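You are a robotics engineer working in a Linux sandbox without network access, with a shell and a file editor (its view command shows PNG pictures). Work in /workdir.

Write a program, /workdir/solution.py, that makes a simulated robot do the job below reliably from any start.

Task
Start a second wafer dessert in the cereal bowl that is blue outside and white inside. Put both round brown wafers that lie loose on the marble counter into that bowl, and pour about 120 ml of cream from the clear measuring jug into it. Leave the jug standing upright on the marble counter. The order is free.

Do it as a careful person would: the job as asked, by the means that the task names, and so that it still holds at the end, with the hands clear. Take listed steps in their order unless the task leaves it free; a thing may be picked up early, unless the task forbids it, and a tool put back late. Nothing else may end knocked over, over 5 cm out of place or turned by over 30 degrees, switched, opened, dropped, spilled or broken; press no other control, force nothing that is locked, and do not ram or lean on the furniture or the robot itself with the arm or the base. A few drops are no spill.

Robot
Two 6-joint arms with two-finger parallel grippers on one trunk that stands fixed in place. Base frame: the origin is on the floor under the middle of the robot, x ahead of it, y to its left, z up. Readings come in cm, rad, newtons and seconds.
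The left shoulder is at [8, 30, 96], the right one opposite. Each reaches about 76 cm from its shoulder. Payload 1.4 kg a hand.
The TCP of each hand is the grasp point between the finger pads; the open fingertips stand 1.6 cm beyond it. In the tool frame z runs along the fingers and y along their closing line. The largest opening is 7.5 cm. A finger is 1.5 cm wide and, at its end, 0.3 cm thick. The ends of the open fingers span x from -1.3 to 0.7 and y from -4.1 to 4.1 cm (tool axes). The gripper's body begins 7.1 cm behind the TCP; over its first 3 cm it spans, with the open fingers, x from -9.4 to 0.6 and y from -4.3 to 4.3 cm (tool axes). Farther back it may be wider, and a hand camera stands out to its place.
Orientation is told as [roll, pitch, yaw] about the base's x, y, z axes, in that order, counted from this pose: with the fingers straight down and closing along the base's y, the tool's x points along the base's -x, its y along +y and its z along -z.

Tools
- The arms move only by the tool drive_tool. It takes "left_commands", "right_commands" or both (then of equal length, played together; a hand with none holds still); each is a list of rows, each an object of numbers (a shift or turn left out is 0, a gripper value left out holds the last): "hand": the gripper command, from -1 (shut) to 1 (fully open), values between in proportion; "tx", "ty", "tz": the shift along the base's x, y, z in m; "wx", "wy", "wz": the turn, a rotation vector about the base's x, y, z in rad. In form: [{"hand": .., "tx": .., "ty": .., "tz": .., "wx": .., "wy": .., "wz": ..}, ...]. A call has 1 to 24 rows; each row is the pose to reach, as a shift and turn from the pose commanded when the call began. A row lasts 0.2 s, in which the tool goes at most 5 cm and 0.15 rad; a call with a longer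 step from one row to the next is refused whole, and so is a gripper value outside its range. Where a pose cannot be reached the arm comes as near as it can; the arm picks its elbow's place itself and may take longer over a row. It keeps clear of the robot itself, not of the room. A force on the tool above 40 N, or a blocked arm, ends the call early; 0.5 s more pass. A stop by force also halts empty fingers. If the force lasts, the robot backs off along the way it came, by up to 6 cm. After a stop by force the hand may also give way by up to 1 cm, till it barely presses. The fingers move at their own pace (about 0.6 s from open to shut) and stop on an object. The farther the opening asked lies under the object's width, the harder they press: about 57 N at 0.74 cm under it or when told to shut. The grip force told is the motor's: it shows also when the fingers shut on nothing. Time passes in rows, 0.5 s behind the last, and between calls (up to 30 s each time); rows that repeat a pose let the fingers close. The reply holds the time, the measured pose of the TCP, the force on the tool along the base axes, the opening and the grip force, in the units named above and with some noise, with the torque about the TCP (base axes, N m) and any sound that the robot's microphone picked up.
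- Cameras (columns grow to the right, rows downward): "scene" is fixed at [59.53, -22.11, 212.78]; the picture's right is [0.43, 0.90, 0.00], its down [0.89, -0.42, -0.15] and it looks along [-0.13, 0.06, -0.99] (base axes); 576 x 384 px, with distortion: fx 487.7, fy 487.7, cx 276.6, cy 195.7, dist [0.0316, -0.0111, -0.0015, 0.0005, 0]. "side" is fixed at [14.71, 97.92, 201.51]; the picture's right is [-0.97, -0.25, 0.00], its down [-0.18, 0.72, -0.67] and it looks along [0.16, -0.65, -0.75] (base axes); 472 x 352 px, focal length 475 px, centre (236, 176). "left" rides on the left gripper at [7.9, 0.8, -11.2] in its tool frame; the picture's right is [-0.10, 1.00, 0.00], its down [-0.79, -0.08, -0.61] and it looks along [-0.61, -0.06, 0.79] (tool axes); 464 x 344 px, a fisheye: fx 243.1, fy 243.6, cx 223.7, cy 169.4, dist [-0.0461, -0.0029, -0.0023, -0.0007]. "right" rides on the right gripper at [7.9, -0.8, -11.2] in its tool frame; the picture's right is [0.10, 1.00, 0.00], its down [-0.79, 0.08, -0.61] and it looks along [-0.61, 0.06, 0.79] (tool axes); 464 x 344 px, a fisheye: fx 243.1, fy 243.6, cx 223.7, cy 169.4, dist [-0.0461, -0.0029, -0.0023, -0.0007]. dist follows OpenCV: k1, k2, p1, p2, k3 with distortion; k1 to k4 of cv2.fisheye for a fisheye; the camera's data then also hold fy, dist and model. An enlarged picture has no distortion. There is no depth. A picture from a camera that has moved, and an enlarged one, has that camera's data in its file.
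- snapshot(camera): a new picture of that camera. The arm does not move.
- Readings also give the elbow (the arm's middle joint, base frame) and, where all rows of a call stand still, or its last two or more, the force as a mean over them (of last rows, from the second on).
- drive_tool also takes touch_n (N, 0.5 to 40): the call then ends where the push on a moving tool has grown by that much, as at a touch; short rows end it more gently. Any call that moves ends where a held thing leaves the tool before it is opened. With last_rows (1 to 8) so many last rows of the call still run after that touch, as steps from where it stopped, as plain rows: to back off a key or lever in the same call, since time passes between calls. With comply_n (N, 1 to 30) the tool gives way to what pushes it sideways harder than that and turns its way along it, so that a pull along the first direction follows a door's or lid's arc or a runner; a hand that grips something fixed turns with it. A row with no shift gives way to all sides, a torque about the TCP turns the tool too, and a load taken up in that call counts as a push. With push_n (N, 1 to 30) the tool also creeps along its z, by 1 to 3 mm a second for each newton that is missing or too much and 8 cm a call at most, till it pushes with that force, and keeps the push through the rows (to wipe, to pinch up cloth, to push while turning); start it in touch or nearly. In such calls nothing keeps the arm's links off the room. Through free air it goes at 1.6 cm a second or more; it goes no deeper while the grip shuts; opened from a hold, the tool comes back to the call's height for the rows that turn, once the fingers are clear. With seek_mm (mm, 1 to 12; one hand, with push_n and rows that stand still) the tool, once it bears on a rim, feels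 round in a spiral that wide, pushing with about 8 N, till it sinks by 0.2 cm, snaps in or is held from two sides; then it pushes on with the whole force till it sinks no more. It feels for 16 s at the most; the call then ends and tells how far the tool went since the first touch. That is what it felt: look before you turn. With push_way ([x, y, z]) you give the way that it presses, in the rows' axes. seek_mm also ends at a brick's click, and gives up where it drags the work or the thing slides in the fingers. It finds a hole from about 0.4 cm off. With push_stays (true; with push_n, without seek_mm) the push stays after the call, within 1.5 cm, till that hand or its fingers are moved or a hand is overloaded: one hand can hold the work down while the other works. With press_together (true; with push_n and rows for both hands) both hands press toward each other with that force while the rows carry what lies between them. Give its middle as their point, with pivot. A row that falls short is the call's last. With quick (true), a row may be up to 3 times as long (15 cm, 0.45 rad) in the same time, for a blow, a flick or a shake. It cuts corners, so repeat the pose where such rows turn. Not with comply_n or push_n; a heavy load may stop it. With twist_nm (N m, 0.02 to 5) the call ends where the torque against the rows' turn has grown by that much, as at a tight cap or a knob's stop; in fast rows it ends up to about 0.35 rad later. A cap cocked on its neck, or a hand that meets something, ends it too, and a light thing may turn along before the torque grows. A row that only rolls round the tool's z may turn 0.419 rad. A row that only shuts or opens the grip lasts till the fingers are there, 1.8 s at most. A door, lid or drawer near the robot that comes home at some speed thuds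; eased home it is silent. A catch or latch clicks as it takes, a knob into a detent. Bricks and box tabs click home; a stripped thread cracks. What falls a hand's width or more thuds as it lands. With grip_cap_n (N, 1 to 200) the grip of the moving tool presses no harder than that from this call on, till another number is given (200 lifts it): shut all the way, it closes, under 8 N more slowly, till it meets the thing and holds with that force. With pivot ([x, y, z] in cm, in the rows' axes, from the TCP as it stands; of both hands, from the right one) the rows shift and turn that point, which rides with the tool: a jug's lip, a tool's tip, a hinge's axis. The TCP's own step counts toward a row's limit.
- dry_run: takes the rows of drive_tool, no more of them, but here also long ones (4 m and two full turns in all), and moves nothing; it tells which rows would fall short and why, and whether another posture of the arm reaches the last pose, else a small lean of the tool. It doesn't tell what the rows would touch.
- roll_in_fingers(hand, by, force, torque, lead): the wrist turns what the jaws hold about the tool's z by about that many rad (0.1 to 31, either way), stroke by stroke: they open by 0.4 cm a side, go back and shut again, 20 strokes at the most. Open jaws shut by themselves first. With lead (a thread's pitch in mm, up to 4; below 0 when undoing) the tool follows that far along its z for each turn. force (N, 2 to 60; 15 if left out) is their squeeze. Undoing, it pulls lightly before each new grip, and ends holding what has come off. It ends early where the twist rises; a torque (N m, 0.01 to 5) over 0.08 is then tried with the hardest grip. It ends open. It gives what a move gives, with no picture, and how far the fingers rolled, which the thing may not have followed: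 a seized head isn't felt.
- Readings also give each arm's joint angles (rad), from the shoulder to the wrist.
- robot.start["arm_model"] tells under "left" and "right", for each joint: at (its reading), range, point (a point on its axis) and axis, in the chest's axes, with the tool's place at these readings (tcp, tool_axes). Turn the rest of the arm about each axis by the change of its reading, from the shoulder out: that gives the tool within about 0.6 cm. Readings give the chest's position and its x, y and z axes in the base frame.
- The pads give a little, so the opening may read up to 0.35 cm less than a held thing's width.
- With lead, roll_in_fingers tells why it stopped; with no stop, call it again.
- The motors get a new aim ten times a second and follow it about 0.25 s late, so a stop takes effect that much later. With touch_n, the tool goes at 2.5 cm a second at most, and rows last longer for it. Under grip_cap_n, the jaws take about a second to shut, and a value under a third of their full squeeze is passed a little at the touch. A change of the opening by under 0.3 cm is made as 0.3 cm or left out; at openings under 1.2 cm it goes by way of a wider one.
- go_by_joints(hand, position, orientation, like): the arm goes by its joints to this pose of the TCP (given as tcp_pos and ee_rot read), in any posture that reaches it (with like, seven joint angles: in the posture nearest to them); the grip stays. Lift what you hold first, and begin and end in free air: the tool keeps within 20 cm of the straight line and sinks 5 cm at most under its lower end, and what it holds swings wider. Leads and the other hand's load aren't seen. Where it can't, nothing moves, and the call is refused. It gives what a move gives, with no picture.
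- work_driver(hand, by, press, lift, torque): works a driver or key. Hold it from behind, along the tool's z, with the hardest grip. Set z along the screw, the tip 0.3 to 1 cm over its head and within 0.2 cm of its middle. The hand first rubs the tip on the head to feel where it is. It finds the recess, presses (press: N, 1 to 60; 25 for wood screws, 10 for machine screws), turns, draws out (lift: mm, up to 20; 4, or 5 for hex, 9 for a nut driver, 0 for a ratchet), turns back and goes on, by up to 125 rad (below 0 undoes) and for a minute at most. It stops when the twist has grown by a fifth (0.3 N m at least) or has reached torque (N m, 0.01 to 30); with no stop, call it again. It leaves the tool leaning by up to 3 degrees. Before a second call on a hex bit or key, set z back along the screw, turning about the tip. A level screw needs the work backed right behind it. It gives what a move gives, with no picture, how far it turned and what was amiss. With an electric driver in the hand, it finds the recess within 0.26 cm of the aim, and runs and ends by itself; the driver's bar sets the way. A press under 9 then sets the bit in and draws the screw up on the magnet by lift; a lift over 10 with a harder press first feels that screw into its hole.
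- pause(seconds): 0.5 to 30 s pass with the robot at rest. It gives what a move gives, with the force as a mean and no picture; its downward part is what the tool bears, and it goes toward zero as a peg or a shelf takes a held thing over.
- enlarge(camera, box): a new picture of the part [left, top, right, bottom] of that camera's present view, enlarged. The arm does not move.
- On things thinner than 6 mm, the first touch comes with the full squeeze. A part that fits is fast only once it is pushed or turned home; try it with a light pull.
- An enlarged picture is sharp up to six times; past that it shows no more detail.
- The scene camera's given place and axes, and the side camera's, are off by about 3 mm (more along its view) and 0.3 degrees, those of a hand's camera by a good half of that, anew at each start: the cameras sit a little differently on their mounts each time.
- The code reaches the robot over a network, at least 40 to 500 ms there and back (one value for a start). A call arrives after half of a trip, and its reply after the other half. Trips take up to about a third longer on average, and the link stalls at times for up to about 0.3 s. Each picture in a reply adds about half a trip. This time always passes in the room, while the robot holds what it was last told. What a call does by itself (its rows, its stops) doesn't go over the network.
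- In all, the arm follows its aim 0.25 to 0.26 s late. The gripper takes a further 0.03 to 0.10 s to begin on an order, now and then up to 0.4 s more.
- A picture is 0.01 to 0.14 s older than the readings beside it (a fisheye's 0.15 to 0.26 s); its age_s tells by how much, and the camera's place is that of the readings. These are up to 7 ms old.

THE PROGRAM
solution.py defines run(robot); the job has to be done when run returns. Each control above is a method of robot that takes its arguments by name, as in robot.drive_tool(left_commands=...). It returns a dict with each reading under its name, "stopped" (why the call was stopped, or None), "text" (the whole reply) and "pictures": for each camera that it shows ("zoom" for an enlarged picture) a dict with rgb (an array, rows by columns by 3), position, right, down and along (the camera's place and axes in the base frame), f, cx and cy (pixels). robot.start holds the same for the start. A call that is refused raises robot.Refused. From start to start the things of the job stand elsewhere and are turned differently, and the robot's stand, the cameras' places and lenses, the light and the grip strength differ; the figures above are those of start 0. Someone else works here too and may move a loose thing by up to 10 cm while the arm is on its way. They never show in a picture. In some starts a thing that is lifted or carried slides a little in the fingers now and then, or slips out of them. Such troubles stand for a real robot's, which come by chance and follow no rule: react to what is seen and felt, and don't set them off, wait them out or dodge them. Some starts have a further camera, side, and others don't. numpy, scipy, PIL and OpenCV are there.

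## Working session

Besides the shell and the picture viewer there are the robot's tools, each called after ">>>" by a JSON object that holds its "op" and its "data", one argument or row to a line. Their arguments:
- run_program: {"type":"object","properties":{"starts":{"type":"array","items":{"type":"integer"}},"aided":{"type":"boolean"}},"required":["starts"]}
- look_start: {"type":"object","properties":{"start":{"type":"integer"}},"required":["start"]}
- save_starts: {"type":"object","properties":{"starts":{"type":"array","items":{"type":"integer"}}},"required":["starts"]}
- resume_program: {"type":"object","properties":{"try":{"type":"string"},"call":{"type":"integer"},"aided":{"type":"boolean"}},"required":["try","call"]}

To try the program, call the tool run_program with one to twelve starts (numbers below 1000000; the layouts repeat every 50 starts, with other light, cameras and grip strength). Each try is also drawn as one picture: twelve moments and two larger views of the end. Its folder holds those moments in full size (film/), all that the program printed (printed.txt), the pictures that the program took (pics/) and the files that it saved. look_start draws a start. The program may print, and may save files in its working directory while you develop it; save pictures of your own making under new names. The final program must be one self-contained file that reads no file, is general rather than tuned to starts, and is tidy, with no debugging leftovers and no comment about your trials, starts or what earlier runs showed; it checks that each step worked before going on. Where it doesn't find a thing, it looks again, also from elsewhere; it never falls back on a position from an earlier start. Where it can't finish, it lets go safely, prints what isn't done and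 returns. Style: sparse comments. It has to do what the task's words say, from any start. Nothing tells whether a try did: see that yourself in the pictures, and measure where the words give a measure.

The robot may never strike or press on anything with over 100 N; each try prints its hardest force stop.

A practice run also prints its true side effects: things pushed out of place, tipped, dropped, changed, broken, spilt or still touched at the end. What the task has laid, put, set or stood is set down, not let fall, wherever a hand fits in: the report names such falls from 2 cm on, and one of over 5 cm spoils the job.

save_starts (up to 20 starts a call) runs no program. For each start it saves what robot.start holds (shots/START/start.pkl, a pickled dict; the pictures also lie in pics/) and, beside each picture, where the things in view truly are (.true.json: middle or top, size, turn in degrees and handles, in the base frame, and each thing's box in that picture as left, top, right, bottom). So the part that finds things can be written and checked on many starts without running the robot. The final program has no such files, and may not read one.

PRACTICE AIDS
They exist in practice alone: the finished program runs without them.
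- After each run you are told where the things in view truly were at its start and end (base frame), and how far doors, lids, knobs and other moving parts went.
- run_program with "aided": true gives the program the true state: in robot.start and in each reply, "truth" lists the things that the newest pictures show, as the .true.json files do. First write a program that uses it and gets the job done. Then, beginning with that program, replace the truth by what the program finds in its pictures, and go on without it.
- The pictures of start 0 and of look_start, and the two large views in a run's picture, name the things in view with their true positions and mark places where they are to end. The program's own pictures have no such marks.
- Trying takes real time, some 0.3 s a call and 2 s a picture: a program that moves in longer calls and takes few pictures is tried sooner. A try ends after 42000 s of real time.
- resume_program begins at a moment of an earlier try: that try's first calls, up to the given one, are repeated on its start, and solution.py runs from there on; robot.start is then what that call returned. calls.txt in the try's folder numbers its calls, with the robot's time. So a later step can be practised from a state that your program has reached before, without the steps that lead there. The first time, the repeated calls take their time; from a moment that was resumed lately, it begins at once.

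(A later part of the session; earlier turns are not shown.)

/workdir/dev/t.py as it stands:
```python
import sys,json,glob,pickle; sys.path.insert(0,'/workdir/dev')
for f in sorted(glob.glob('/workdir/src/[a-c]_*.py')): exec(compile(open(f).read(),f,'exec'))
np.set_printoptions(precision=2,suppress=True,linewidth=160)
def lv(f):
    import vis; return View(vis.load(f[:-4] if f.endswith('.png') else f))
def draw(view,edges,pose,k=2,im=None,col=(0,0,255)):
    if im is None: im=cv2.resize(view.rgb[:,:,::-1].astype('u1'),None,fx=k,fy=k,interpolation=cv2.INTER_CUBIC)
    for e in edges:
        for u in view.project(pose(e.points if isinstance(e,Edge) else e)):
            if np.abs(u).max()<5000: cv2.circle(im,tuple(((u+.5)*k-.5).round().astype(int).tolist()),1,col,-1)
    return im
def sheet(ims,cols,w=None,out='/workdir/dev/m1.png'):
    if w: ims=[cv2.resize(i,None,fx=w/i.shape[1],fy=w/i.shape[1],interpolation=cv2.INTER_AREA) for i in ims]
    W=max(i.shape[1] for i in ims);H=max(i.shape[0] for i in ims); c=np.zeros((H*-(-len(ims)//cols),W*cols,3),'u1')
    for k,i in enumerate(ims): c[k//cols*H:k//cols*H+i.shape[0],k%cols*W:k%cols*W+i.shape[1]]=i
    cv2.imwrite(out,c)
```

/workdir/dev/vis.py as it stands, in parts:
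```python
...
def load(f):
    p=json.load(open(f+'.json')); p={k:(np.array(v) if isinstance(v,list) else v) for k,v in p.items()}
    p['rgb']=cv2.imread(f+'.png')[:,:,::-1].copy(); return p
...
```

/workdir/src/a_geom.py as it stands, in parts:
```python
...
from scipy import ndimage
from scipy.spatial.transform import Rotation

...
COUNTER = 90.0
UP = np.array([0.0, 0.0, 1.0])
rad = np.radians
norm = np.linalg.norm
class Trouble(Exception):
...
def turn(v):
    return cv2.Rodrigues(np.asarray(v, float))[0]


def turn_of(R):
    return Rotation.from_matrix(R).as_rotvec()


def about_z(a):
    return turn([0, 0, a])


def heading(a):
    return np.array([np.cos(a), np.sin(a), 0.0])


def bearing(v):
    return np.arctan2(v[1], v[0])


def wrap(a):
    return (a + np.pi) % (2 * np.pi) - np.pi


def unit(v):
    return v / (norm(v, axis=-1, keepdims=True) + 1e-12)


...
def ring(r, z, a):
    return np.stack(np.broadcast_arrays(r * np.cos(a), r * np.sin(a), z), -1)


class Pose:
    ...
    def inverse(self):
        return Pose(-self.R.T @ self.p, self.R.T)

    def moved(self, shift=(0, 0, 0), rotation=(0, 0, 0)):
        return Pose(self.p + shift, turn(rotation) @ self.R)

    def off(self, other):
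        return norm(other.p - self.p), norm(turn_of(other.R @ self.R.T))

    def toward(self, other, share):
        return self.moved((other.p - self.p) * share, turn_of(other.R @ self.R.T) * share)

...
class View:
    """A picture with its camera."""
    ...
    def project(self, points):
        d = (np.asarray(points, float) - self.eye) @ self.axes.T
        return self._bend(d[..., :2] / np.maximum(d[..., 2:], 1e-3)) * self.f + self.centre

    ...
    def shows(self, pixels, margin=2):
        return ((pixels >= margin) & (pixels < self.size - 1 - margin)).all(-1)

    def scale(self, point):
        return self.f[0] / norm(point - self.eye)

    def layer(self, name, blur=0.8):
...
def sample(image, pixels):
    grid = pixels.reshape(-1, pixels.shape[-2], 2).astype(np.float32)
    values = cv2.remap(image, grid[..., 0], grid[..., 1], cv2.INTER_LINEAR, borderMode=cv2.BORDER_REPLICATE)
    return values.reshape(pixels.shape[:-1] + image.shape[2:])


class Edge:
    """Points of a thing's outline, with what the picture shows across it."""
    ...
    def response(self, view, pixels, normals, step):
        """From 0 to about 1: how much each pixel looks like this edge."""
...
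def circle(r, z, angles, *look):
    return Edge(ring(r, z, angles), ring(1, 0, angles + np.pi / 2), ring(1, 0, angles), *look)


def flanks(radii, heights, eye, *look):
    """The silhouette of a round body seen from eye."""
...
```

View /workdir/dev/m1.png

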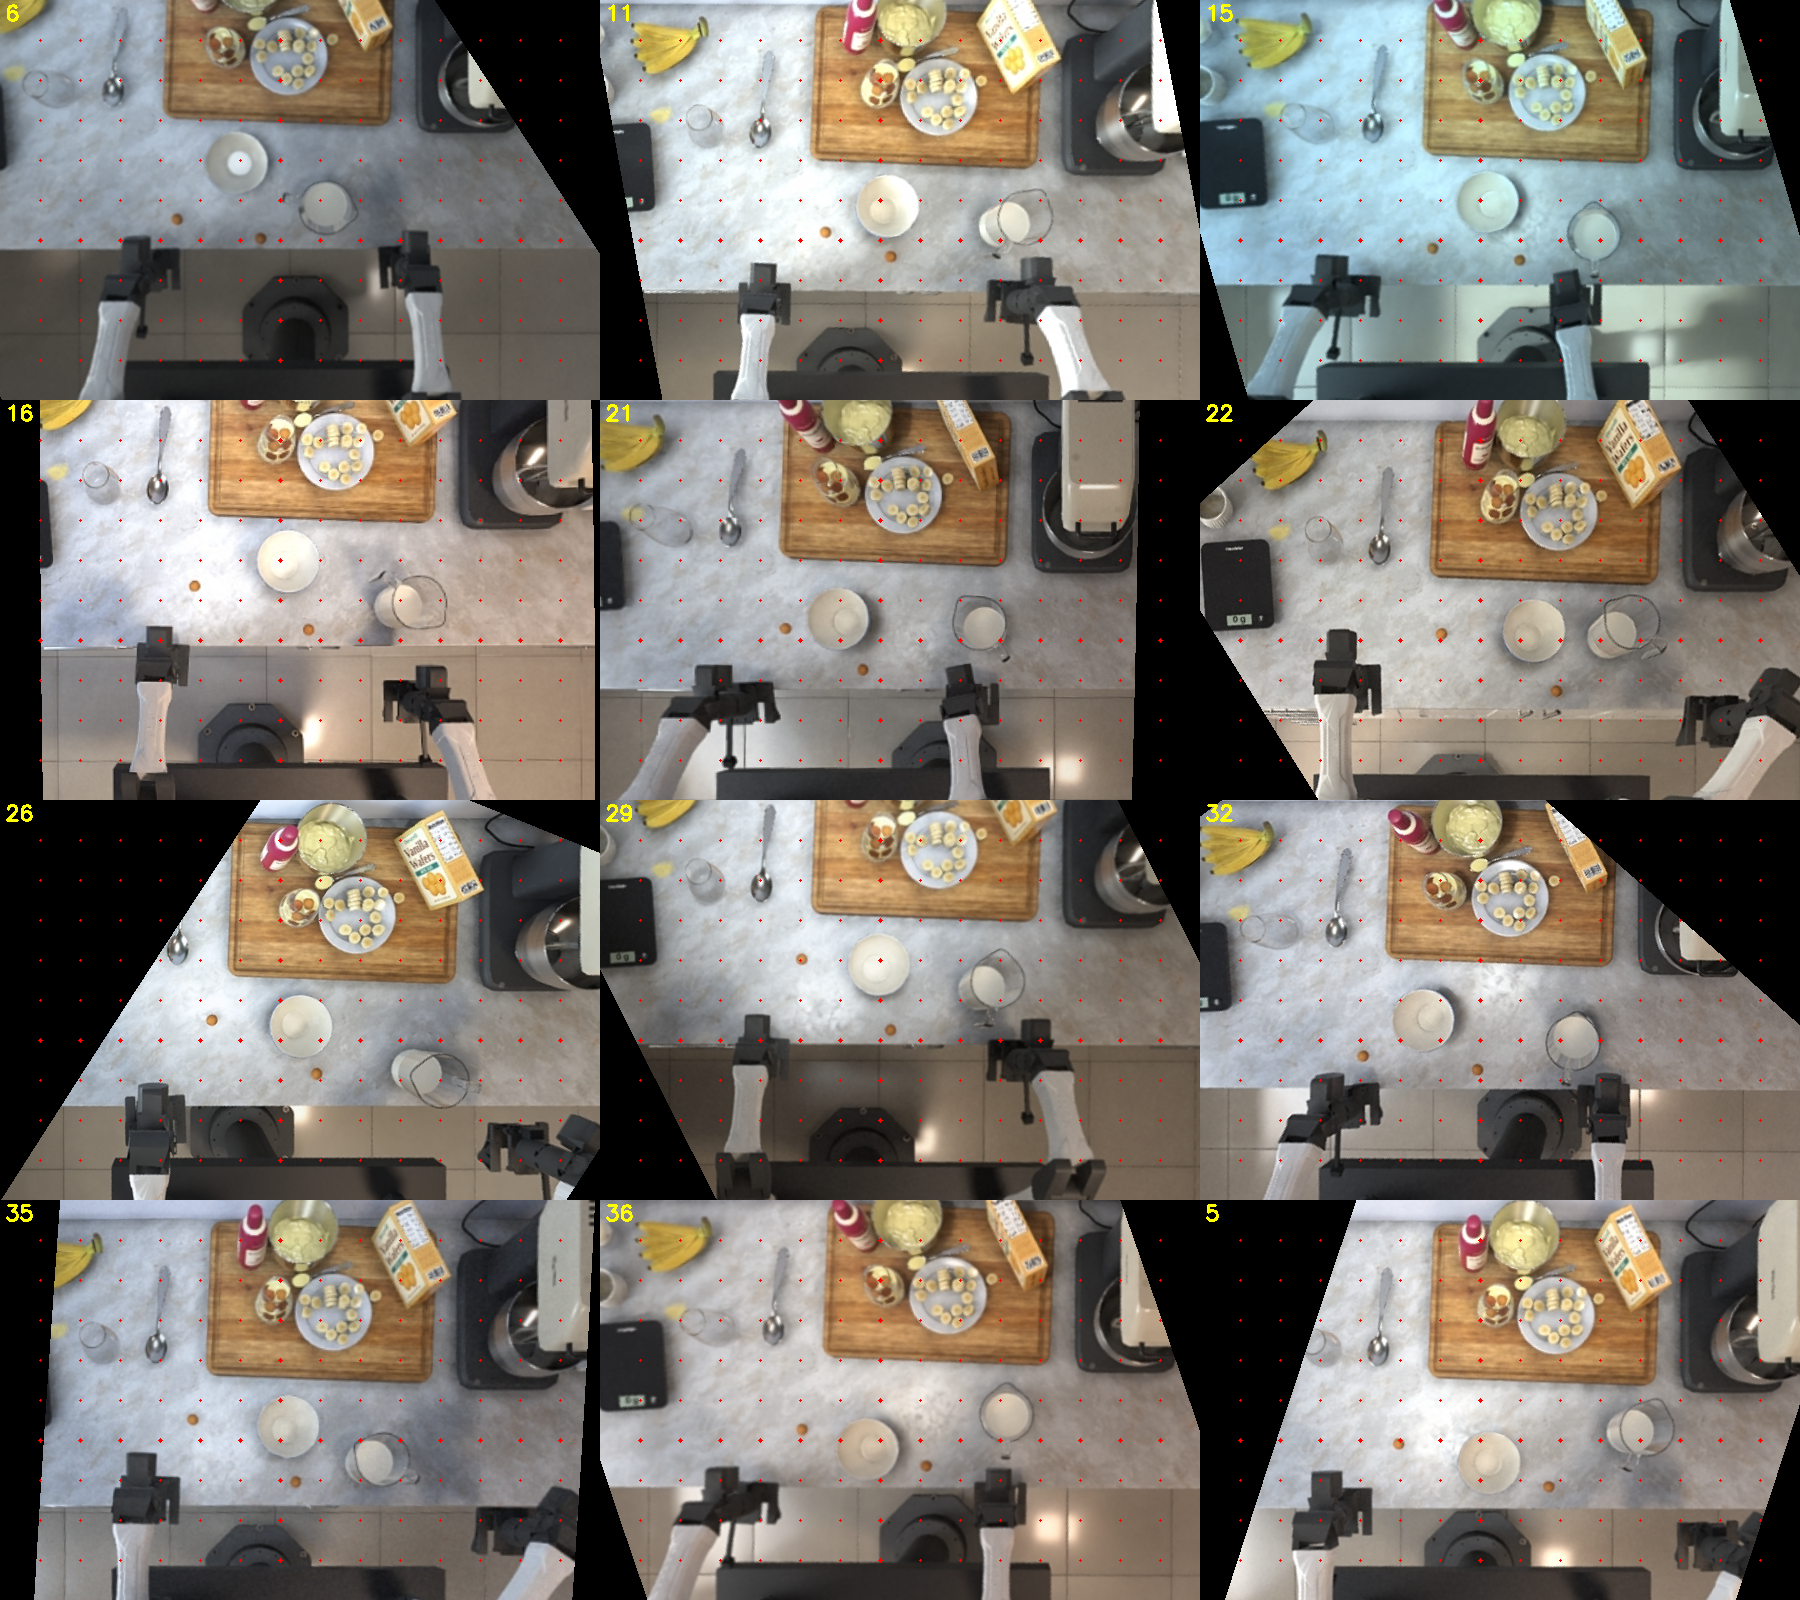

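```bash
cd /workdir
cat > dev/f1.py <<'E'
from t import *
import time
AROUND=np.linspace(-np.pi,np.pi,72,endpoint=False)
PL=np.stack(np.meshgrid(np.arange(28,82,.5),np.arange(-52,48,.5),[90.],indexing='ij'),-1)[:,:,0]
def resp(view,e):
    pts=PL.reshape(-1,1,3)+e.points
    px=view.project(pts); n=unit(view.project(pts+.05*e.outward)-px)
    return e.response(view,px,n,1.0).mean(-1).reshape(PL.shape[:2])
def peaks(s,k=3):
    m=(s==ndimage.maximum_filter(s,13)); i=np.argsort(-s[m])[:k]
    return PL[m][i],s[m][i]
for cam in sys.argv[1:]:
  for s in range(40):
    v=lv(f'/workdir/shots/{s}/pics/000_{cam}'); tr=json.load(open(f'/workdir/shots/{s}/pics/000_scene.true.json'))['things']
    b=[t for t in tr if t['name']=='cereal bowl'][0]; j=[t for t in tr if t['name']=='measuring jug'][0]
    jc=np.array(j['centre'])-1.5*heading(rad(j['yaw']))
    t0=time.time(); o=''
    sb=resp(v,circle(7.2,6.8,AROUND,'blue','rise',.05))
    sj=resp(v,circle(5.88,14.42,AROUND,'light','valley',.05))
    for sc,c in ((sb,b['centre']),(sj,jc)):
        p,q=peaks(sc); o+=f' | {gap(p,c)} {q}'
    print(s,cam,o,round(time.time()-t0,1))
E
cd dev; python3 f1.py scene
```

```text
0 scene  | [ 0.51 20.28 37.26] [0.49 0.45 0.38] | [ 0.5  20.27 30.2 ] [0.32 0.17 0.16] 0.9
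1 scene  | [20.55  0.1  30.74] [0.52 0.5  0.48] | [ 0.21  4.13 33.5 ] [0.36 0.19 0.16] 0.7
2 scene  | [ 0.41 22.52 37.08] [0.58 0.49 0.4 ] | [ 0.03 25.86 56.54] [0.32 0.19 0.17] 0.7
3 scene  | [ 1.   20.29 33.62] [0.59 0.48 0.46] | [ 0.81 32.45 45.56] [0.56 0.2  0.19] 0.7
4 scene  | [ 0.22 33.99 28.28] [0.53 0.36 0.32] | [ 0.47 20.24  4.8 ] [0.43 0.18 0.15] 0.7
5 scene  | [ 0.8  27.33 42.04] [0.51 0.48 0.46] | [ 0.74 34.49  2.82] [0.46 0.21 0.21] 0.8
6 scene  | [ 0.28 52.92 37.91] [0.56 0.29 0.26] | [ 0.34 24.09 26.89] [0.41 0.21 0.2 ] 0.7
7 scene  | [ 1.08 32.61 27.43] [0.56 0.29 0.27] | [ 0.9  22.49 26.34] [0.55 0.16 0.15] 0.7
8 scene  | [ 0.81 19.23 16.12] [0.54 0.5  0.44] | [ 0.77 27.95 15.78] [0.59 0.22 0.17] 0.8
9 scene  | [ 0.72 30.34 41.81] [0.5  0.48 0.42] | [ 0.49 30.71 42.93] [0.55 0.2  0.19] 0.7
10 scene  | [ 0.14 19.98 15.48] [0.57 0.46 0.43] | [ 0.14 29.81 41.44] [0.46 0.23 0.17] 0.7
11 scene  | [19.29 37.41 33.54] [0.51 0.5  0.5 ] | [ 1.27 32.39 42.84] [0.46 0.26 0.2 ] 0.7
12 scene  | [20.66  1.1  35.61] [0.48 0.48 0.44] | [ 0.97 30.75 27.41] [0.39 0.19 0.17] 0.6
13 scene  | [ 0.5  23.82 40.3 ] [0.58 0.47 0.43] | [ 0.86 26.7  19.93] [0.36 0.24 0.2 ] 0.7
14 scene  | [ 0.28 29.94 35.03] [0.51 0.32 0.3 ] | [ 0.31 20.12 32.18] [0.43 0.19 0.16] 0.7
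15 scene  | [ 0.81 20.22 35.61] [0.55 0.53 0.46] | [ 0.6  56.57 23.51] [0.45 0.23 0.22] 0.7
16 scene  | [ 0.92 31.22 47.36] [0.42 0.29 0.27] | [ 0.68 30.    3.9 ] [0.48 0.25 0.24] 0.7
17 scene  | [ 0.36 20.67 33.83] [0.55 0.5  0.44] | [ 0.64  5.53 27.06] [0.5  0.24 0.17] 0.7
18 scene  | [ 0.71 34.21 28.57] [0.56 0.28 0.26] | [ 0.64 16.55 37.06] [0.5  0.19 0.16] 0.6
19 scene  | [ 0.45 21.03 36.26] [0.54 0.48 0.43] | [ 0.91 22.42 17.45] [0.27 0.22 0.18] 0.7
20 scene  | [ 0.5  20.81 36.28] [0.51 0.45 0.41] | [ 0.3  11.53 27.74] [0.4  0.16 0.16] 0.7
21 scene  | [ 0.73 21.54 37.81] [0.6  0.52 0.44] | [ 0.63 35.41 30.28] [0.39 0.2  0.19] 0.6
22 scene  | [ 1.26 25.66 29.7 ] [0.55 0.53 0.5 ] | [ 0.95  4.74 41.31] [0.48 0.24 0.24] 0.7
23 scene  | [ 0.4  21.84 36.05] [0.47 0.46 0.43] | [ 0.55 29.76 27.02] [0.32 0.18 0.17] 0.7
24 scene  | [ 0.51 20.62 33.21] [0.56 0.47 0.45] | [ 0.52 38.77 35.39] [0.31 0.18 0.18] 0.7
25 scene  | [ 1.41 20.54 34.55] [0.47 0.43 0.41] | [ 1.34 22.56 31.93] [0.41 0.2  0.19] 0.7
26 scene  | [ 0.64 35.08 20.84] [0.47 0.45 0.44] | [ 0.53 44.24  6.12] [0.52 0.18 0.18] 0.7
27 scene  | [ 1.4  18.75 39.28] [0.58 0.49 0.42] | [ 0.78 36.34 35.63] [0.32 0.2  0.17] 0.7
28 scene  | [ 1.08 28.07 28.26] [0.58 0.49 0.43] | [ 1.01  3.55 23.88] [0.45 0.21 0.21] 0.7
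29 scene  | [ 1.84 43.7  35.12] [0.53 0.29 0.26] | [ 1.5  25.33 27.26] [0.28 0.18 0.17] 0.7
30 scene  | [ 0.73 21.91 32.43] [0.6  0.49 0.44] | [ 0.92 14.92  3.77] [0.4  0.2  0.19] 0.7
31 scene  | [ 0.5  20.57 35.36] [0.58 0.47 0.43] | [ 0.28 23.85  5.42] [0.4  0.18 0.18] 0.7
32 scene  | [ 0.51 20.65 42.98] [0.61 0.5  0.43] | [ 0.88 50.86 61.05] [0.38 0.21 0.21] 0.7
33 scene  | [ 0.63 27.5  43.2 ] [0.55 0.45 0.41] | [ 0.5  19.71 23.14] [0.47 0.15 0.14] 0.7
34 scene  | [ 0.28 41.84 39.02] [0.49 0.33 0.27] | [ 0.35 36.12 31.82] [0.3  0.16 0.16] 0.6
35 scene  | [ 0.61 22.88 37.13] [0.53 0.51 0.49] | [ 0.43 45.5  35.11] [0.4  0.22 0.21] 0.7
36 scene  | [28.75  0.58 45.56] [0.52 0.52 0.46] | [ 0.38 18.34 61.78] [0.39 0.23 0.23] 0.7
37 scene  | [ 0.5  22.94 52.35] [0.56 0.31 0.27] | [ 0.49 25.74 20.71] [0.45 0.16 0.14] 0.7
38 scene  | [ 0.78 20.86 18.6 ] [0.61 0.46 0.44] | [ 0.64 28.29 29.79] [0.66 0.2  0.19] 0.7
39 scene  | [ 0.22 34.61 29.52] [0.57 0.32 0.27] | [ 0.25 19.21 58.58] [0.3  0.17 0.16] 0.7
```

```bash
cd /workdir; cat > src/b_things.py <<'E'


# Shapes, as heights and radii over each thing's foot. The jug's x axis points to its handle.
BOWL_RIM = 6.8
BOWL_OUTSIDE = ([0, 0.8, 1.5, 2.5, 3.5, 4.5, 5.5, 6.5, 6.8], [3.4, 3.6, 4.6, 5.7, 6.4, 6.9, 7.2, 7.4, 7.45])
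BOWL_INSIDE = ([0.75, 0.95, 1.5, 2.5, 3.13, 4.12, 5.5, 6.8], [3.0, 3.42, 4.15, 5.25, 5.75, 6.33, 6.85, 7.1])
JUG_RIM = 14.42
JUG_OUTSIDE = ([0, JUG_RIM], [5.02, 5.97])
JUG_INSIDE = ([0.35, JUG_RIM], [4.84, 5.77])
JUG_MARKS = np.array([2.0, 3.6, 5.13, 6.62, 8.04, 9.42, 10.74, 12.03])
JUG_LIP = np.array([-7.1, 0, JUG_RIM])
JUG_BAR = np.array([9.45, 0, 8.0])
WAFER = ([0.0, 0.15, 0.3, 0.45, 0.6, 0.7, 0.8], [1.42, 1.42, 1.33, 1.15, 0.88, 0.62, 0.0])
AROUND = np.linspace(-np.pi, np.pi, 72, endpoint=False)
PLACES = np.stack(np.meshgrid(np.arange(28, 82, 0.5), np.arange(-52, 48, 0.5), [COUNTER], indexing="ij"), -1)[:, :, 0]
STANDING = [2, 2, 1e-3, 1e-4, 1e-4, 0.3]
FROM_HAND = [2, 2, 2, 0.07, 0.07, 1e-3]


def radius(shape, z):
    return np.interp(z, *shape)


def content(shape, level):
    z = np.linspace(shape[0][0], max(level, shape[0][0]), 60)
    return np.pi * np.mean(radius(shape, z) ** 2) * (z[-1] - z[0])


def shell(shape):
    return np.vstack([ring(radius(shape, z), z, AROUND[::2]) for z in np.linspace(0, shape[0][-1], 14)])


def jug_rim(a):
    return ring(5.88 + 1.21 * np.exp(-(wrap(a - np.pi) / 0.31) ** 2), JUG_RIM, a)


BOWL_BODY = shell(BOWL_OUTSIDE)
JUG_HANDLE = np.array([(x, y, z) for y in (-0.7, 0.7) for x, z in
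                       [(9.45, z) for z in np.arange(3.5, 13)] + [(x, 13.4) for x in np.arange(6, 10)]])
JUG_BODY = np.vstack([shell(JUG_OUTSIDE), jug_rim(AROUND), JUG_HANDLE])


def facing(eye, half):
    return bearing(eye) + np.linspace(-half, half, 30)


def bowl_from_above(eye):
    return [circle(7.2, BOWL_RIM, AROUND, "blue", "rise", 0.06)]


def bowl_from_aside(eye):
    z, near = np.arange(1, 6.6, 0.25), facing(eye, 1.3)
    return [circle(7.3, BOWL_RIM, near, "blue", "rise", 0.1),
            circle(7.3, BOWL_RIM, near + np.pi, "colour", "change", 0.1),
            flanks(radius(BOWL_OUTSIDE, z), z, eye, "blue", "fall", 0.1)]


def jug_from_above(eye):
    a = np.r_[AROUND, np.pi + np.linspace(-0.5, 0.5, 24)]
    along = unit(jug_rim(a + 0.01) - jug_rim(a))
    return [Edge(jug_rim(a), along, ring(1, 0, a), "light", "valley", 0.06)]


def wafer_outline(eye):
    z, near = np.linspace(0.05, 0.78, 25), facing(eye, 1.4)
    return [circle(1.42, 0.05, near, "blue", "rise", 0.15), flanks(radius(WAFER, z), z, eye, "blue", "rise", 0.15)]


def at_places(view, image, points):
    pixels = view.project(PLACES.reshape(-1, 1, 3) + points)
    return (sample(image.astype(np.float32), pixels) * view.shows(pixels)).mean(-1).reshape(PLACES.shape[:2])


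def edge_at_places(view, edge):
    points = PLACES.reshape(-1, 1, 3) + edge.points
    pixels = view.project(points)
    normals = unit(view.project(points + 0.05 * edge.outward) - pixels)
    return edge.response(view, pixels, normals, 1.0).mean(-1).reshape(PLACES.shape[:2])


def peaks(score, least, most=3):
    top = (score == ndimage.maximum_filter(score, 7)) & (score > least)
    return PLACES[top][np.argsort(-score[top])[:most]]


def tints(view):
    """The picture's log colours against those of the marble."""
    colour = view.layer("colour", 0.3)
    pixels = view.project(PLACES[30:70:2, ::2].reshape(-1, 3))
    return (colour - np.median(sample(colour, pixels[view.shows(pixels)][None])[0], 0)).transpose(2, 0, 1)


def bowl_candidates(view):
    r, g, b = tints(view)
    white = (np.abs(r - b) < 0.35) & (g > -0.5)
    inside = np.vstack([ring(k, BOWL_RIM, AROUND[::4]) for k in (2.5, 4.5, 6.3)])
    return peaks(edge_at_places(view, bowl_from_above(None)[0]) * at_places(view, white, inside) ** 2, 0.2)


def jug_candidates(view):
    return peaks(edge_at_places(view, circle(5.88, JUG_RIM, AROUND, "light", "valley", 0.05)), 0.15)


def wafer_candidates(view):
    r, g, b = tints(view)
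    brown = np.minimum(r - g, g - b) > 0.14
    inside = np.vstack([ring(k, 0.4, AROUND[::9]) for k in (0.4, 0.9)])
    beside = np.vstack([ring(k, 0.4, AROUND[::4]) for k in (2.3, 3.0)])
    return peaks(at_places(view, brown, inside) - 2 * at_places(view, r - b > 0.3, beside), 0.4, 6)
E
cat > dev/f2.py <<'E'
from t import *
for cam in sys.argv[1:]:
  for s in range(40):
    v=lv(f'/workdir/shots/{s}/pics/000_{cam}'); tr=json.load(open(f'/workdir/shots/{s}/pics/000_scene.true.json'))['things']
    b=[t for t in tr if t['name']=='cereal bowl'][0]; j=[t for t in tr if t['name']=='measuring jug'][0]
    ws=np.array([t['centre'] for t in tr if t['name']=='vanilla wafer'])
    jc=np.array(j['centre'])-1.5*heading(rad(j['yaw']))
    W=wafer_candidates(v)
    print(s,cam,gap(bowl_candidates(v),b['centre']).round(1),gap(jug_candidates(v),jc).round(1),gap(W[:,None],ws).min(1).round(1) if len(W) else [])
E
cd dev; python3 f2.py scene side
```

```text
0 scene [ 0.5 42.7] [ 0.5 20.3 30.2] [0.9 0.7]
1 scene [ 0.1 24.7] [ 0.2  4.1 33.5] [0.3 0.2]
2 scene [ 0.4 32.8 34. ] [ 0.  25.9 27.9] [0.1 0.4]
3 scene [ 1.  28.4] [ 0.8  4.2 32.4] [0.7 1.1 0.4]
4 scene [0.2] [ 0.5 20.2  4.8] [0.3 0.1]
5 scene [ 0.8 38.4] [ 0.7 34.5  2.8] [0.6 0.7]
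6 scene [ 0.3 52.9 46.5] [ 0.3 24.1 26.9] [0.3 0.4]
7 scene [ 1.1 42.4 26.6] [ 0.9 22.5 26.3] [0.9 1. ]
8 scene [ 0.8 27.5] [ 0.8 28.  27.4] [0.8 0.9]
9 scene [ 0.7 37.9] [ 0.5 30.7 42.9] [0.8 0.4 0.6]
10 scene [0.1] [ 0.1 29.8  3.4] [0.  0.5 0.4]
11 scene [ 1.1 26.4 30.7] [ 1.3 32.4 42.8] [1.1 0.9]
12 scene [ 1.1 51.1] [ 1.  30.8 27.4] [1.2 1.3]
13 scene [ 0.5 35.1] [ 0.9 26.7 19.9] [0.6 0.7 0.9]
14 scene [ 0.4 59.9] [ 0.3 20.1 20.3] [0.4 0.3]
15 scene [0.8] [ 0.6 56.6 23.5] [0.9 1. ]
16 scene [0.9] [ 0.7 30.   3.9] [0.6 0.6]
17 scene [ 0.4 28.9] [ 0.6  5.5 27.1] [0.4 0.6]
18 scene [0.7] [ 0.6 16.6 37.1] [0.6 0.6]
19 scene [ 0.4 27.7] [ 0.9 22.4 17.5] [0.9 0.6]
20 scene [0.5] [ 0.3 11.5 27.7] [0.4 0.4]
21 scene [ 0.7 30.1] [ 0.6 35.4 30.3] [0.5 0.9]
22 scene [ 1.3 28.6] [ 1.   4.7 41.3] [0.6 1.1]
23 scene [ 0.4 29.4] [ 0.6 29.8 27. ] [0.3 0.2]
24 scene [0.5] [ 0.5 38.8 35.4] [0.3 0.3 0.6 0.5]
25 scene [ 1.4 30.  30.5] [ 1.3 22.6 31.9] [1.3 1.2]
26 scene [ 0.6 30.9 28.4] [ 0.5 44.2  6.1] [0.6 1.  0.7]
27 scene [ 1.4 29.7] [ 0.8 36.3  2.5] [1.3 1.2]
28 scene [ 1.1 39. ] [ 1.   3.5 23.9] [0.9 1.3 0.8]
29 scene [ 1.8 31.7] [ 1.5  2.3 25.3] [1.5 1.7]
30 scene [0.7] [ 0.9 14.9  3.8] [0.5 0.6 0.1 0.6]
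31 scene [ 0.5 28.6] [ 0.3 23.8  5.4] [0.2 0.3]
32 scene [ 0.5 27.2] [ 0.9 50.9 61. ] [0.8 0.8]
33 scene [0.6] [0.5 3. ] [0.5 0.5]
34 scene [0.3] [ 0.3 36.1 31.8] [0.4 0.3]
35 scene [ 0.6 29.3] [ 0.4  3.2 45.5] [0.5 0.7]
36 scene [0.6] [ 0.4 18.3 61.8] [0.2 0.2]
37 scene [ 0.5 52.3] [ 0.5 25.7] [0.6 0.4 0.7]
38 scene [ 0.8 29.2] [ 0.6 28.3 29.8] [0.7 0.7]
39 scene [0.2] [ 0.2  3.2 19.2] [0.2 0.5]
0 side [ 0.6 28.8 25.9] [ 0.6 39.1 30.2] [0.6 0.7 0.8]
1 side [0.1] [37.3 29.5  0.6] [0.2 0.3]
2 side [ 0.4 32.6 25.6] [ 0.  60.1 17. ] [0.1 0.4]
3 side [ 1.1 30.6] [ 1.  41.3 18. ] [0.6 0.9]
4 side [ 0.3 39.3 31.9] [ 0.3 58.  65.2] [0.1 0.4]
5 side [ 0.9 39.3 37.3] [ 1.  26.2 77. ] [1.3 1.4]
6 side [ 0.4 27.3 21.5] [ 0.4 13.9 19. ] [0.1 0.4]
7 side [ 0.1 40.4 20.9] [ 0.2 27.1 34.1] [0.3 0.3]
8 side [ 0.7 26.9 27.4] [ 0.4 52.5 38. ] [0.4 0.4]
9 side [ 0.8 39.  15.1] [ 0.9 21.4 30.6] [0.9 0.4]
10 side [ 0.1 23.2 23.1] [ 0.8 17.4 44.7] [0.7 0.2]
11 side [ 0.5 28.2 17.5] [ 0.3 15.7 38. ] [ 0.1 40.9]
12 side [ 1.  27.7] [ 0.7 28.4 22.1] [0.9 1. ]
13 side [ 0.6 21.2 34.2] [ 0.6 43.6 33. ] [ 0.2  0.4 29.8]
14 side [ 0.3 57.5 49.2] [ 0.2 20.2 63.3] [0.3 0.2]
15 side [ 0.6 27.1 46.7] [ 0.1 54.9 21.1] [0.4 0.8]
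16 side [ 0.3 38.9 15.7] [ 0.4 23.2 57.2] [0.5 0.1]
17 side [ 0.7 21.2 25.8] [ 1.  42.1 27.2] [0.6 0.4]
18 side [ 0.  14.8] [ 0.4 27.6 18. ] [0.1 0.1]
19 side [ 0.7 25.1 28.5] [ 0.5 23.7 30.6] [0.4 0.5]
20 side [ 0.  29.6] [ 0.3 10.8 21.9] [0.1 0.2]
21 side [ 0.3 22.2 57. ] [ 0.2 20.9 37.3] [0.4 0.1]
22 side [ 0.6 29.6 37.4] [ 0.8 27.8 35.5] [0.9 0.5]
23 side [ 0.8 25.7 47.9] [ 0.9 65.7 19.5] [0.9 0.5]
24 side [ 0.5 28.5] [ 0.5 42.5 30.7] [0.7 0.6]
25 side [ 0.5 30.9] [ 0.3 36.5 28.5] [0.3 0.3]
26 side [ 0.4 31.  28.8] [ 0.7 22.2 38.2] [ 0.4  0.5 33.8]
27 side [ 0.4 23.  52.2] [ 0.3 27.1 25.3] [0.2 0.1]
28 side [ 0.6 48.5 15.8] [ 0.7 56.6 53.6] [0.6 0.6]
29 side [0.6 4.8] [ 0.3 53.  20.9] [0.3 0.5]
30 side [ 0.4 22.8] [ 0.3 25.3  9.7] [0.1 0.1]
31 side [ 0.5 26.  21.9] [44.6  1.  31.2] [0.3 0.2]
32 side [ 0.5 32.8] [ 0.3 37.3  6.8] [0.3 0.4]
33 side [ 0.2 36.9 50.7] [ 0.3 37.7 31. ] [0.2 0.1]
34 side [ 0.4 34.4] [ 0.4 21.1 38.5] [0.7 0.6]
35 side [ 0.6 28.4 29.7] [ 0.3 14.4 72. ] [0.7 0.4]
36 side [ 0.5 31.7 37. ] [ 0.4 45.2 10.6] [0.6 0.6]
37 side [ 0.7 22.5] [ 0.8 50.9 36.5] [0.2 0.7]
38 side [ 0.6 31.6 22.7] [ 0.5 15.4 64. ] [ 1.1 39.6]
39 side [ 0.5 52.  38.1] [ 0.3 26.1  9.7] [0.5 0.2]
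```

```bash
cd /workdir; python3 - <<'E'
s=open('src/b_things.py').read()
s=s.replace("""def peaks(score, least, most=3):
""","""def peaks(score, least, most=3):
    score = ndimage.gaussian_filter(score, 0.5)
""")
open('src/b_things.py','w').write(s)
s=open('src/a_geom.py').read()
s=s.replace("from scipy.spatial.transform","from scipy.spatial import cKDTree\nfrom scipy.spatial.transform")
open('src/a_geom.py','w').write(s)
E
cat > src/c_arm.py <<'E'


DOWN = np.diag([-1.0, 1.0, -1.0])
ELBOW_STRAIGHT = 0.55
ROW_KEYS = ("tx", "ty", "tz", "wx", "wy", "wz")


def aim(azimuth, pitch):
    """Fingers that lean by pitch from straight down toward azimuth, and close level."""
    return about_z(azimuth) @ turn([0, -pitch, 0]) @ DOWN


def backed(pose, distance):
    return pose.moved(-distance * pose.R[:, 2])


def line(a, b, step=2.0, swing=0.08):
    n = max(1, int(np.ceil((np.array(a.off(b)) / (step, swing)).max())))
    return [a.toward(b, (i + 1) / n) for i in range(n)]


def hand_balls(opening):
    """The hand as balls (x, y, z, radius) in the tool's frame."""
    finger = [(-0.4, 0.15, 1.0, 0.1), (-0.8, 0.4, -1.5, 0.7), (-0.8, 0.8, -4, 1.2), (-3.5, 0.8, -4.5, 1.3),
              (-0.9, 1.0, -6.3, 1.5), (-4.4, 1.0, -6.5, 1.5), (-8, 1.0, -6.8, 1.5)]
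    balls = [(x, side * (opening / 2 + y), z, r) for x, y, z, r in finger for side in (-1, 1)]
    balls += [(x, y, -8.9, 2.0) for x in (-1.2, -4.4, -7.6) for y in (-2.5, 0, 2.5)]
    balls += [(-4.4, 0, -13, 3.5), (-9.5, 0, -12, 2.5), (-4.4, 0, -18, 4.5), (-4.4, 0, -24, 5.5),
              (1, 0, -13, 1.0), (4.5, 0, -12, 1.0), (7.9, 0, -11.2, 2.0)]
    return np.array(balls)


def hand_at(poses, opening):
    balls = hand_balls(opening)
    return np.array([pose(balls[:, :3]) for pose in poses]), balls[:, 3]


def clearance(poses, opening, things):
    """For each pose, the room between the hand and the points of things or the counter."""
    points, radii = hand_at(poses, opening)
    room = points[..., 2] - COUNTER + 2.0 * (radii < 1.25) * (hand_balls(opening)[:, 2] > -5)
    if len(things):
        room = np.minimum(room, cKDTree(things).query(points, distance_upper_bound=12)[0])
    return (room - radii).min(1)


class Chain:
    """An arm's kinematics, for many poses at once."""

    def __init__(self, model, chest):
        self.live = norm(model["axis"], axis=1) > 0.5
        self.rest, self.limits, points, axes = (np.array(model[k], float)[self.live] for k in ("at", "range", "point", "axis"))
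        self.points, self.axes = points + chest, unit(axes)
        self.limits[2, 0] = ELBOW_STRAIGHT
        self.tool = Pose(np.array(model["tcp"]) + chest, Rotation.from_matrix(np.transpose(model["tool_axes"])).as_matrix())

    def forward(self, joints):
        R, t = np.tile(np.eye(3), (len(joints), 1, 1)), np.zeros((len(joints), 3))
        places, axes = [], []
        for axis, point, angle in zip(self.axes, self.points, (joints - self.rest).T):
            places.append(R @ point + t)
            axes.append(R @ axis)
            R = R @ Rotation.from_rotvec(angle[:, None] * axis).as_matrix()
            t = places[-1] - R @ point
        return R @ self.tool.p + t, R @ self.tool.R, np.stack(places, 1), np.stack(axes, 1)

    def poses(self, joints):
        return [Pose(p, R) for p, R in zip(*self.forward(joints)[:2])]

    def solve(self, poses):
        """The joints for each pose, and their slack to the limits (below 0 where it is out of reach)."""
        goal_p, goal_R = np.array([pose.p for pose in poses]), np.array([pose.R for pose in poses])
        joints = np.tile(self.rest, (len(poses), 1))
        for _ in range(22):
            p, R, places, axes = self.forward(joints)
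            miss = np.c_[(goal_p - p) / 20, turn_of(goal_R @ R.transpose(0, 2, 1))]
            slope = np.concatenate([np.cross(axes, p[:, None] - places) / 20, axes], -1)
            step = np.linalg.solve(slope @ slope.transpose(0, 2, 1) + 2e-3 * np.eye(6), slope @ miss[..., None])[..., 0]
            step *= np.minimum(1, 0.4 / (np.abs(step).max(1, keepdims=True) + 1e-9))
            joints = np.clip(joints + step, *self.limits.T)
        slack = np.minimum(joints - self.limits[:, 0], self.limits[:, 1] - joints).min(1)
        return joints, slack - 5 * norm(miss, axis=1)

    def sweep(self, a, b):
        """Poses along an even motion of the joints, short enough for rows."""
        trial = self.poses(np.linspace(a, b, 11))
        longest = np.max([x.off(y) for x, y in zip(trial, trial[1:])], 0)
        return self.poses(np.linspace(a, b, 2 + int(10 * (longest / (3.0, 0.11)).max())))[1:]


class Arm:
    def __init__(self, rig, side):
        self.rig, self.side = rig, side
        start = rig.robot.start
        self.chain = Chain(start["arm_model"][side], np.array(start["chest position"]))
        self.aimed = self.pose

    def read(self, name):
        return np.array(self.rig.state[f"{self.side}_{name}"], float)

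    @property
    def pose(self):
        return Pose(self.read("tcp_pos"), Rotation.from_euler("xyz", self.read("ee_rot")).as_matrix() @ DOWN)

    @property
    def joints(self):
        return self.read("joint angles")[self.chain.live]

    @property
    def width(self):
        return float(self.read("width"))

    @property
    def lead(self):
        """How far the command lies ahead of the soft arm: a shift and a turn."""
        return self.aimed.p - self.pose.p, turn_of(self.aimed.R @ self.pose.R.T)

    def command(self, poses, opening=None, **options):
        """Drives through these commanded poses. Tells whether nothing stopped it."""
        for i in range(0, len(poses), 24):
            lead, batch = self.lead, poses[i:i + 24]
            rows = [dict(zip(ROW_KEYS, np.r_[(pose.p - self.aimed.p) / 100, turn_of(pose.R @ self.aimed.R.T)].tolist()))
                    for pose in batch]
            for row in rows if opening is not None else []:
                row["hand"] = float(np.clip(opening / 3.75 - 1, -1, 1))
            if self.rig.call("drive_tool", **{self.side + "_commands": rows}, **options)["stopped"]:
                self.aimed = self.pose.moved(*lead)
                return False
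            self.aimed = batch[-1]
        return True

    def follow(self, poses, start=None, **options):
        """Drives along poses that begin at start, with the command's present lead."""
        start = start or self.pose
        lead = self.aimed.p - start.p, turn_of(self.aimed.R @ start.R.T)
        return self.command([pose.moved(*lead) for pose in poses], **options)

    def glide(self, goal, step=2.0, swing=0.08, **options):
        return self.follow(line(self.pose, goal, step, swing), **options)

    def settle(self, goal, near=(0.25, 0.015), tries=3, step=1.0, swing=0.05, **options):
        for _ in range(tries):
            if np.all(np.array(self.pose.off(goal)) < near):
                break
            if not self.glide(goal, step, swing, **options):
                return False
        return True

    def grip(self, opening, **options):
        return self.command([self.aimed] * 3, opening, **options)

    def travel(self, goal, things, opening=None):
        """Goes by the joints to goal, over the things."""
        here, wide = self.pose, max(self.width, opening or 0)
        ends = clearance([here, goal], wide, things)
        routes = []
        for up, down in ((0, 0), (6, 0), (0, 6), (6, 6), (12, 12), (20, 20)):
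            stops = [backed(end, rise / 2).moved(UP * rise * 0.7) for end, rise in ((here, up), (goal, down)) if rise]
            joints = [self.joints, *self.chain.solve(stops + [goal])[0]]
            poses = [pose for a, b in zip(joints, joints[1:]) for pose in self.chain.sweep(a, b)]
            from_ends = np.array([[norm(pose.p - end.p) for end in (here, goal)] for pose in poses])
            needed = np.minimum(3.0, (ends - 0.5 + 0.2 * from_ends).min(1))
            routes.append((min(0, (clearance(poses, wide, things) - needed).min()), -len(poses), poses))
        lack, _, poses = max(routes, key=lambda route: route[:2])
        if lack < -1.5:
            raise Trouble(f"the {self.side} hand has no free way")
        if not self.follow(poses, self.chain.poses(self.joints[None])[0], opening=opening):
            raise Trouble(f"the {self.side} hand was stopped on its way")


class Rig:
    """The robot with its latest readings, its arms and its cameras."""

    def __init__(self, robot):
        self.robot, self.state = robot, dict(robot.start)
        self.arms = {side: Arm(self, side) for side in ("left", "right")}
        self.seen = {name: View(picture) for name, picture in robot.start["pictures"].items()}
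        self.mounts = {side: arm.pose.inverse() * Pose(self.seen[side].eye, self.seen[side].axes.T)
                       for side, arm in self.arms.items()}

    def call(self, name, **arguments):
        try:
            reply = getattr(self.robot, name)(**arguments)
        except self.robot.Refused as refusal:
            raise Trouble(f"{name} was refused: {refusal}")
        self.state.update(reply)
        return reply

    def look(self, camera):
        return View(self.call("snapshot", camera=camera)["pictures"][camera])

    def close_look(self, camera, point, reach):
        """An enlarged picture of what lies within reach of point."""
        lens = self.seen[camera]
        if camera in self.arms:
            place = self.arms[camera].pose * self.mounts[camera]
            lens.eye, lens.axes = place.p, place.R.T
        middle, half = lens.project(point), max(reach * lens.scale(point), 16)
        if not lens.shows(middle):
            return self.look(camera)
        box = np.r_[np.maximum(middle - half, 0), np.minimum(middle + half, lens.size)]
        return View(self.call("enlarge", camera=camera, box=[int(v) for v in box])["pictures"]["zoom"])
E
cat > dev/p1.py <<'E'
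from t import *
import time
def layout(s):
    tr=json.load(open(f'/workdir/shots/{s}/pics/000_scene.true.json'))['things']
    b=[t for t in tr if t['name']=='cereal bowl'][0]; j=[t for t in tr if t['name']=='measuring jug'][0]
    ws=np.array([t['centre'] for t in tr if t['name']=='vanilla wafer']); ws[:,2]=90
    jc=np.array(j['centre'])-1.5*heading(rad(j['yaw'])); jc[2]=90
    return Pose([*b['centre'][:2],90]),Pose(jc,about_z(rad(j['yaw']))),ws
def chains(s):
    d=pickle.load(open(f'/workdir/shots/{s}/start.pkl','rb'))
    return {k:Chain(d['arm_model'][k],np.array(d['chest position'])) for k in ('left','right')}
def pour_pose(bowl,beta,th,off=-3,margin=2):
    R=about_z(beta+np.pi)@turn([0,-th,0])
    z=max(6.8+(7.45+off+(margin-1.15)/np.cos(th))/np.tan(th+.066),2.5+14.42*np.cos(th)-2.1*np.sin(th))
    lip=bowl.p+off*heading(beta)+UP*z
    return Pose(lip-R@JUG_LIP,R)
if __name__=='__main__':
  for s in (0,2,4,5,6,9,16,18,22,29,39):
    bowl,jug,ws=layout(s); C=chains(s)['right']
    print(s,bowl.p[:2]); betas=np.arange(20,141,10); print('     ',' '.join(f'{b:5d}' for b in betas))
    for p in (50,60,70,78):
        G=Pose(JUG_BAR,aim(np.pi/2,rad(p)))
        P=[pour_pose(bowl,rad(b),rad(th))*G for b in betas for th in (35,50,65,78)]
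        q,sl=C.solve(P); print(f'{p:5d}',' '.join(f'{x:5.2f}' for x in sl.reshape(-1,4).min(1)))
E
cd dev; time python3 p1.py
```

```text
0 [58.   2.9]
         20    30    40    50    60    70    80    90   100   110   120   130   140
   50 -14.26 -13.69 -12.96 -12.02 -10.67 -8.30 -5.35 -1.09  0.24  0.13 -1.94 -3.38 -7.71
   60 -14.02 -13.28 -12.35 -11.08 -8.89 -4.69  0.17  0.36  0.56  0.59  0.39 -0.03 -5.34
   70 -13.68 -12.77 -11.59 -9.68 -4.54  0.12  0.32  0.53  0.75  0.73  0.68  0.41 -1.20
   78 -13.35 -12.28 -10.79 -7.06  0.04  0.24  0.45  0.68  0.72  0.71  0.70  0.58  0.18
2 [49.1  1.6]
         20    30    40    50    60    70    80    90   100   110   120   130   140
   50 -13.23 -12.76 -12.15 -11.33 -10.18 -8.29 -4.14  0.14  0.30  0.50  0.70  0.57  0.35
   60 -13.10 -12.50 -11.73 -10.68 -9.06 -5.41  0.09  0.26  0.46  0.68  0.75  0.72  0.63
   70 -12.90 -12.17 -11.22 -9.86 -7.03  0.04  0.21  0.42  0.65  0.74  0.72  0.70  0.68
   78 -12.69 -11.85 -10.75 -8.92 -2.80  0.12  0.34  0.57  0.73  0.72  0.70  0.69  0.68
4 [66.7 10.6]
         20    30    40    50    60    70    80    90   100   110   120   130   140
   50 -16.62 -16.05 -15.36 -14.52 -13.39 -11.64 -9.83 -10.08 -10.31 -11.33 -12.55 -13.75 -14.87
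   60 -16.36 -15.62 -14.73 -13.59 -11.82 -9.22 -9.00 -6.61 -6.24 -6.96 -8.82 -13.26 -14.47
   70 -15.99 -15.07 -13.92 -12.23 -8.78 -6.71 -5.21 -4.95 -3.63 -4.27 -5.24 -8.48 -10.84
   78 -15.61 -14.52 -13.06 -9.89 -5.95 -4.89 -4.17 -1.47 -0.38 -0.30 -4.23 -6.63 -9.52
5 [44.5 -1.2]
         20    30    40    50    60    70    80    90   100   110   120   130   140
   50 -12.67 -12.28 -11.74 -11.00 -9.94 -8.22 -4.58  0.12  0.28  0.47  0.68  0.75  0.71
   60 -12.60 -12.10 -11.42 -10.50 -9.09 -6.20  0.07  0.23  0.44  0.66  0.75  0.72  0.69
   70 -12.47 -11.86 -11.06 -9.92 -7.81 -1.10  0.17  0.39  0.62  0.74  0.72  0.70  0.68
   78 -12.33 -11.64 -10.74 -9.34 -5.66  0.07  0.29  0.54  0.73  0.72  0.70  0.69  0.68
6 [69.3  9.8]
         20    30    40    50    60    70    80    90   100   110   120   130   140
   50 -16.92 -16.33 -15.63 -14.76 -13.60 -11.79 -10.47 -10.87 -11.48 -12.25 -13.45 -14.61 -15.70
   60 -16.62 -15.87 -14.96 -13.77 -11.86 -9.82 -9.81 -7.52 -7.34 -8.69 -12.90 -14.17 -15.33
   70 -16.22 -15.27 -14.09 -12.24 -9.19 -7.40 -6.39 -3.46 -5.21 -5.62 -7.88 -9.95 -15.05
   78 -15.81 -14.69 -13.12 -9.49 -6.71 -5.73 -2.35 -1.30 -1.51 -4.27 -6.00 -8.72 -10.94
9 [45.9  6.4]
         20    30    40    50    60    70    80    90   100   110   120   130   140
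   50 -13.51 -13.12 -12.60 -11.92 -10.99 -9.63 -7.14 -1.86  0.19  0.38  0.58  0.64  0.45
   60 -13.47 -12.95 -12.28 -11.41 -10.19 -8.09 -2.69  0.15  0.34  0.55  0.77  0.73  0.71
   70 -13.34 -12.69 -11.88 -10.80 -9.10 -4.41  0.09  0.29  0.51  0.74  0.73  0.71  0.69
   78 -13.19 -12.44 -11.50 -10.20 -7.43  0.01  0.20  0.43  0.67  0.72  0.71  0.70  0.69
16 [68.1 -0.3]
         20    30    40    50    60    70    80    90   100   110   120   130   140
   50 -15.25 -14.58 -13.74 -12.63 -10.92 -8.49 -8.20 -6.62 -7.91 -10.52 -11.81 -13.02 -14.12
   60 -14.86 -13.99 -12.88 -11.21 -8.09 -6.18 -4.45 -3.43 -2.10 -5.45 -6.00 -10.41 -13.77
   70 -14.36 -13.26 -11.69 -8.18 -4.71 -1.99  0.08  0.25  0.32  0.03 -5.32 -6.26 -9.72
   78 -13.86 -12.50 -9.91 -4.01 -0.87  0.27  0.43  0.51  0.52  0.37 -1.69 -6.07 -6.68
18 [66. 12.]
         20    30    40    50    60    70    80    90   100   110   120   130   140
   50 -16.74 -16.18 -15.51 -14.68 -13.60 -11.97 -9.94 -10.12 -10.51 -11.28 -12.50 -13.70 -14.83
   60 -16.49 -15.77 -14.90 -13.80 -12.15 -9.44 -9.20 -6.84 -6.55 -6.92 -8.74 -13.20 -14.43
   70 -16.14 -15.24 -14.13 -12.54 -9.24 -7.10 -5.69 -2.66 -4.19 -4.42 -5.26 -8.33 -10.61
   78 -15.77 -14.71 -13.32 -10.57 -6.25 -4.83 -1.48 -1.89 -0.88 -0.70 -3.91 -6.54 -9.43
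22 [ 50.6 -10.8]
         20    30    40    50    60    70    80    90   100   110   120   130   140
   50 -12.13 -11.53 -10.69 -9.46 -7.27 -2.73  0.17  0.34  0.55  0.76  0.74  0.65  0.43
   60 -11.90 -11.15 -10.10 -8.34 -4.32  0.11  0.30  0.52  0.74  0.74  0.71  0.68  0.64
   70 -11.62 -10.72 -9.35 -6.27  0.05  0.24  0.47  0.71  0.73  0.71  0.69  0.68  0.66
   78 -11.37 -10.33 -8.47 -2.07  0.15  0.38  0.63  0.73  0.71  0.70  0.69  0.68  0.67
29 [66.8  2.4]
         20    30    40    50    60    70    80    90   100   110   120   130   140
   50 -15.43 -14.79 -14.00 -12.97 -11.47 -8.97 -8.81 -7.33 -7.64 -10.22 -11.52 -12.76 -13.88
   60 -15.09 -14.26 -13.23 -11.75 -8.93 -7.33 -4.06 -4.11 -1.83 -2.44 -6.99 -9.34 -13.51
   70 -14.63 -13.60 -12.19 -9.43 -5.85 -2.57 -0.08  0.22  0.30  0.14 -1.70 -5.64 -9.51
   78 -14.18 -12.93 -10.87 -6.24 -1.80  0.20  0.39  0.49  0.52  0.44 -0.24 -5.64 -8.47
39 [64.6  0.2]
         20    30    40    50    60    70    80    90   100   110   120   130   140
   50 -14.79 -14.14 -13.32 -12.25 -10.61 -7.81 -6.74 -4.18 -3.05 -5.61 -8.64 -11.58 -12.76
   60 -14.44 -13.61 -12.54 -10.97 -7.81 -5.15 -1.59  0.15  0.28 -0.43 -1.71 -7.27 -10.55
   70 -13.99 -12.94 -11.49 -8.45 -3.88  0.16  0.42  0.53  0.59  0.45  0.08 -1.69 -7.73
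   78 -13.55 -12.28 -10.11 -4.20  0.15  0.36  0.58  0.73  0.72  0.66  0.36 -3.06 -6.89
real	0m0.691s
user	0m0.754s
sys	0m0.064s
```

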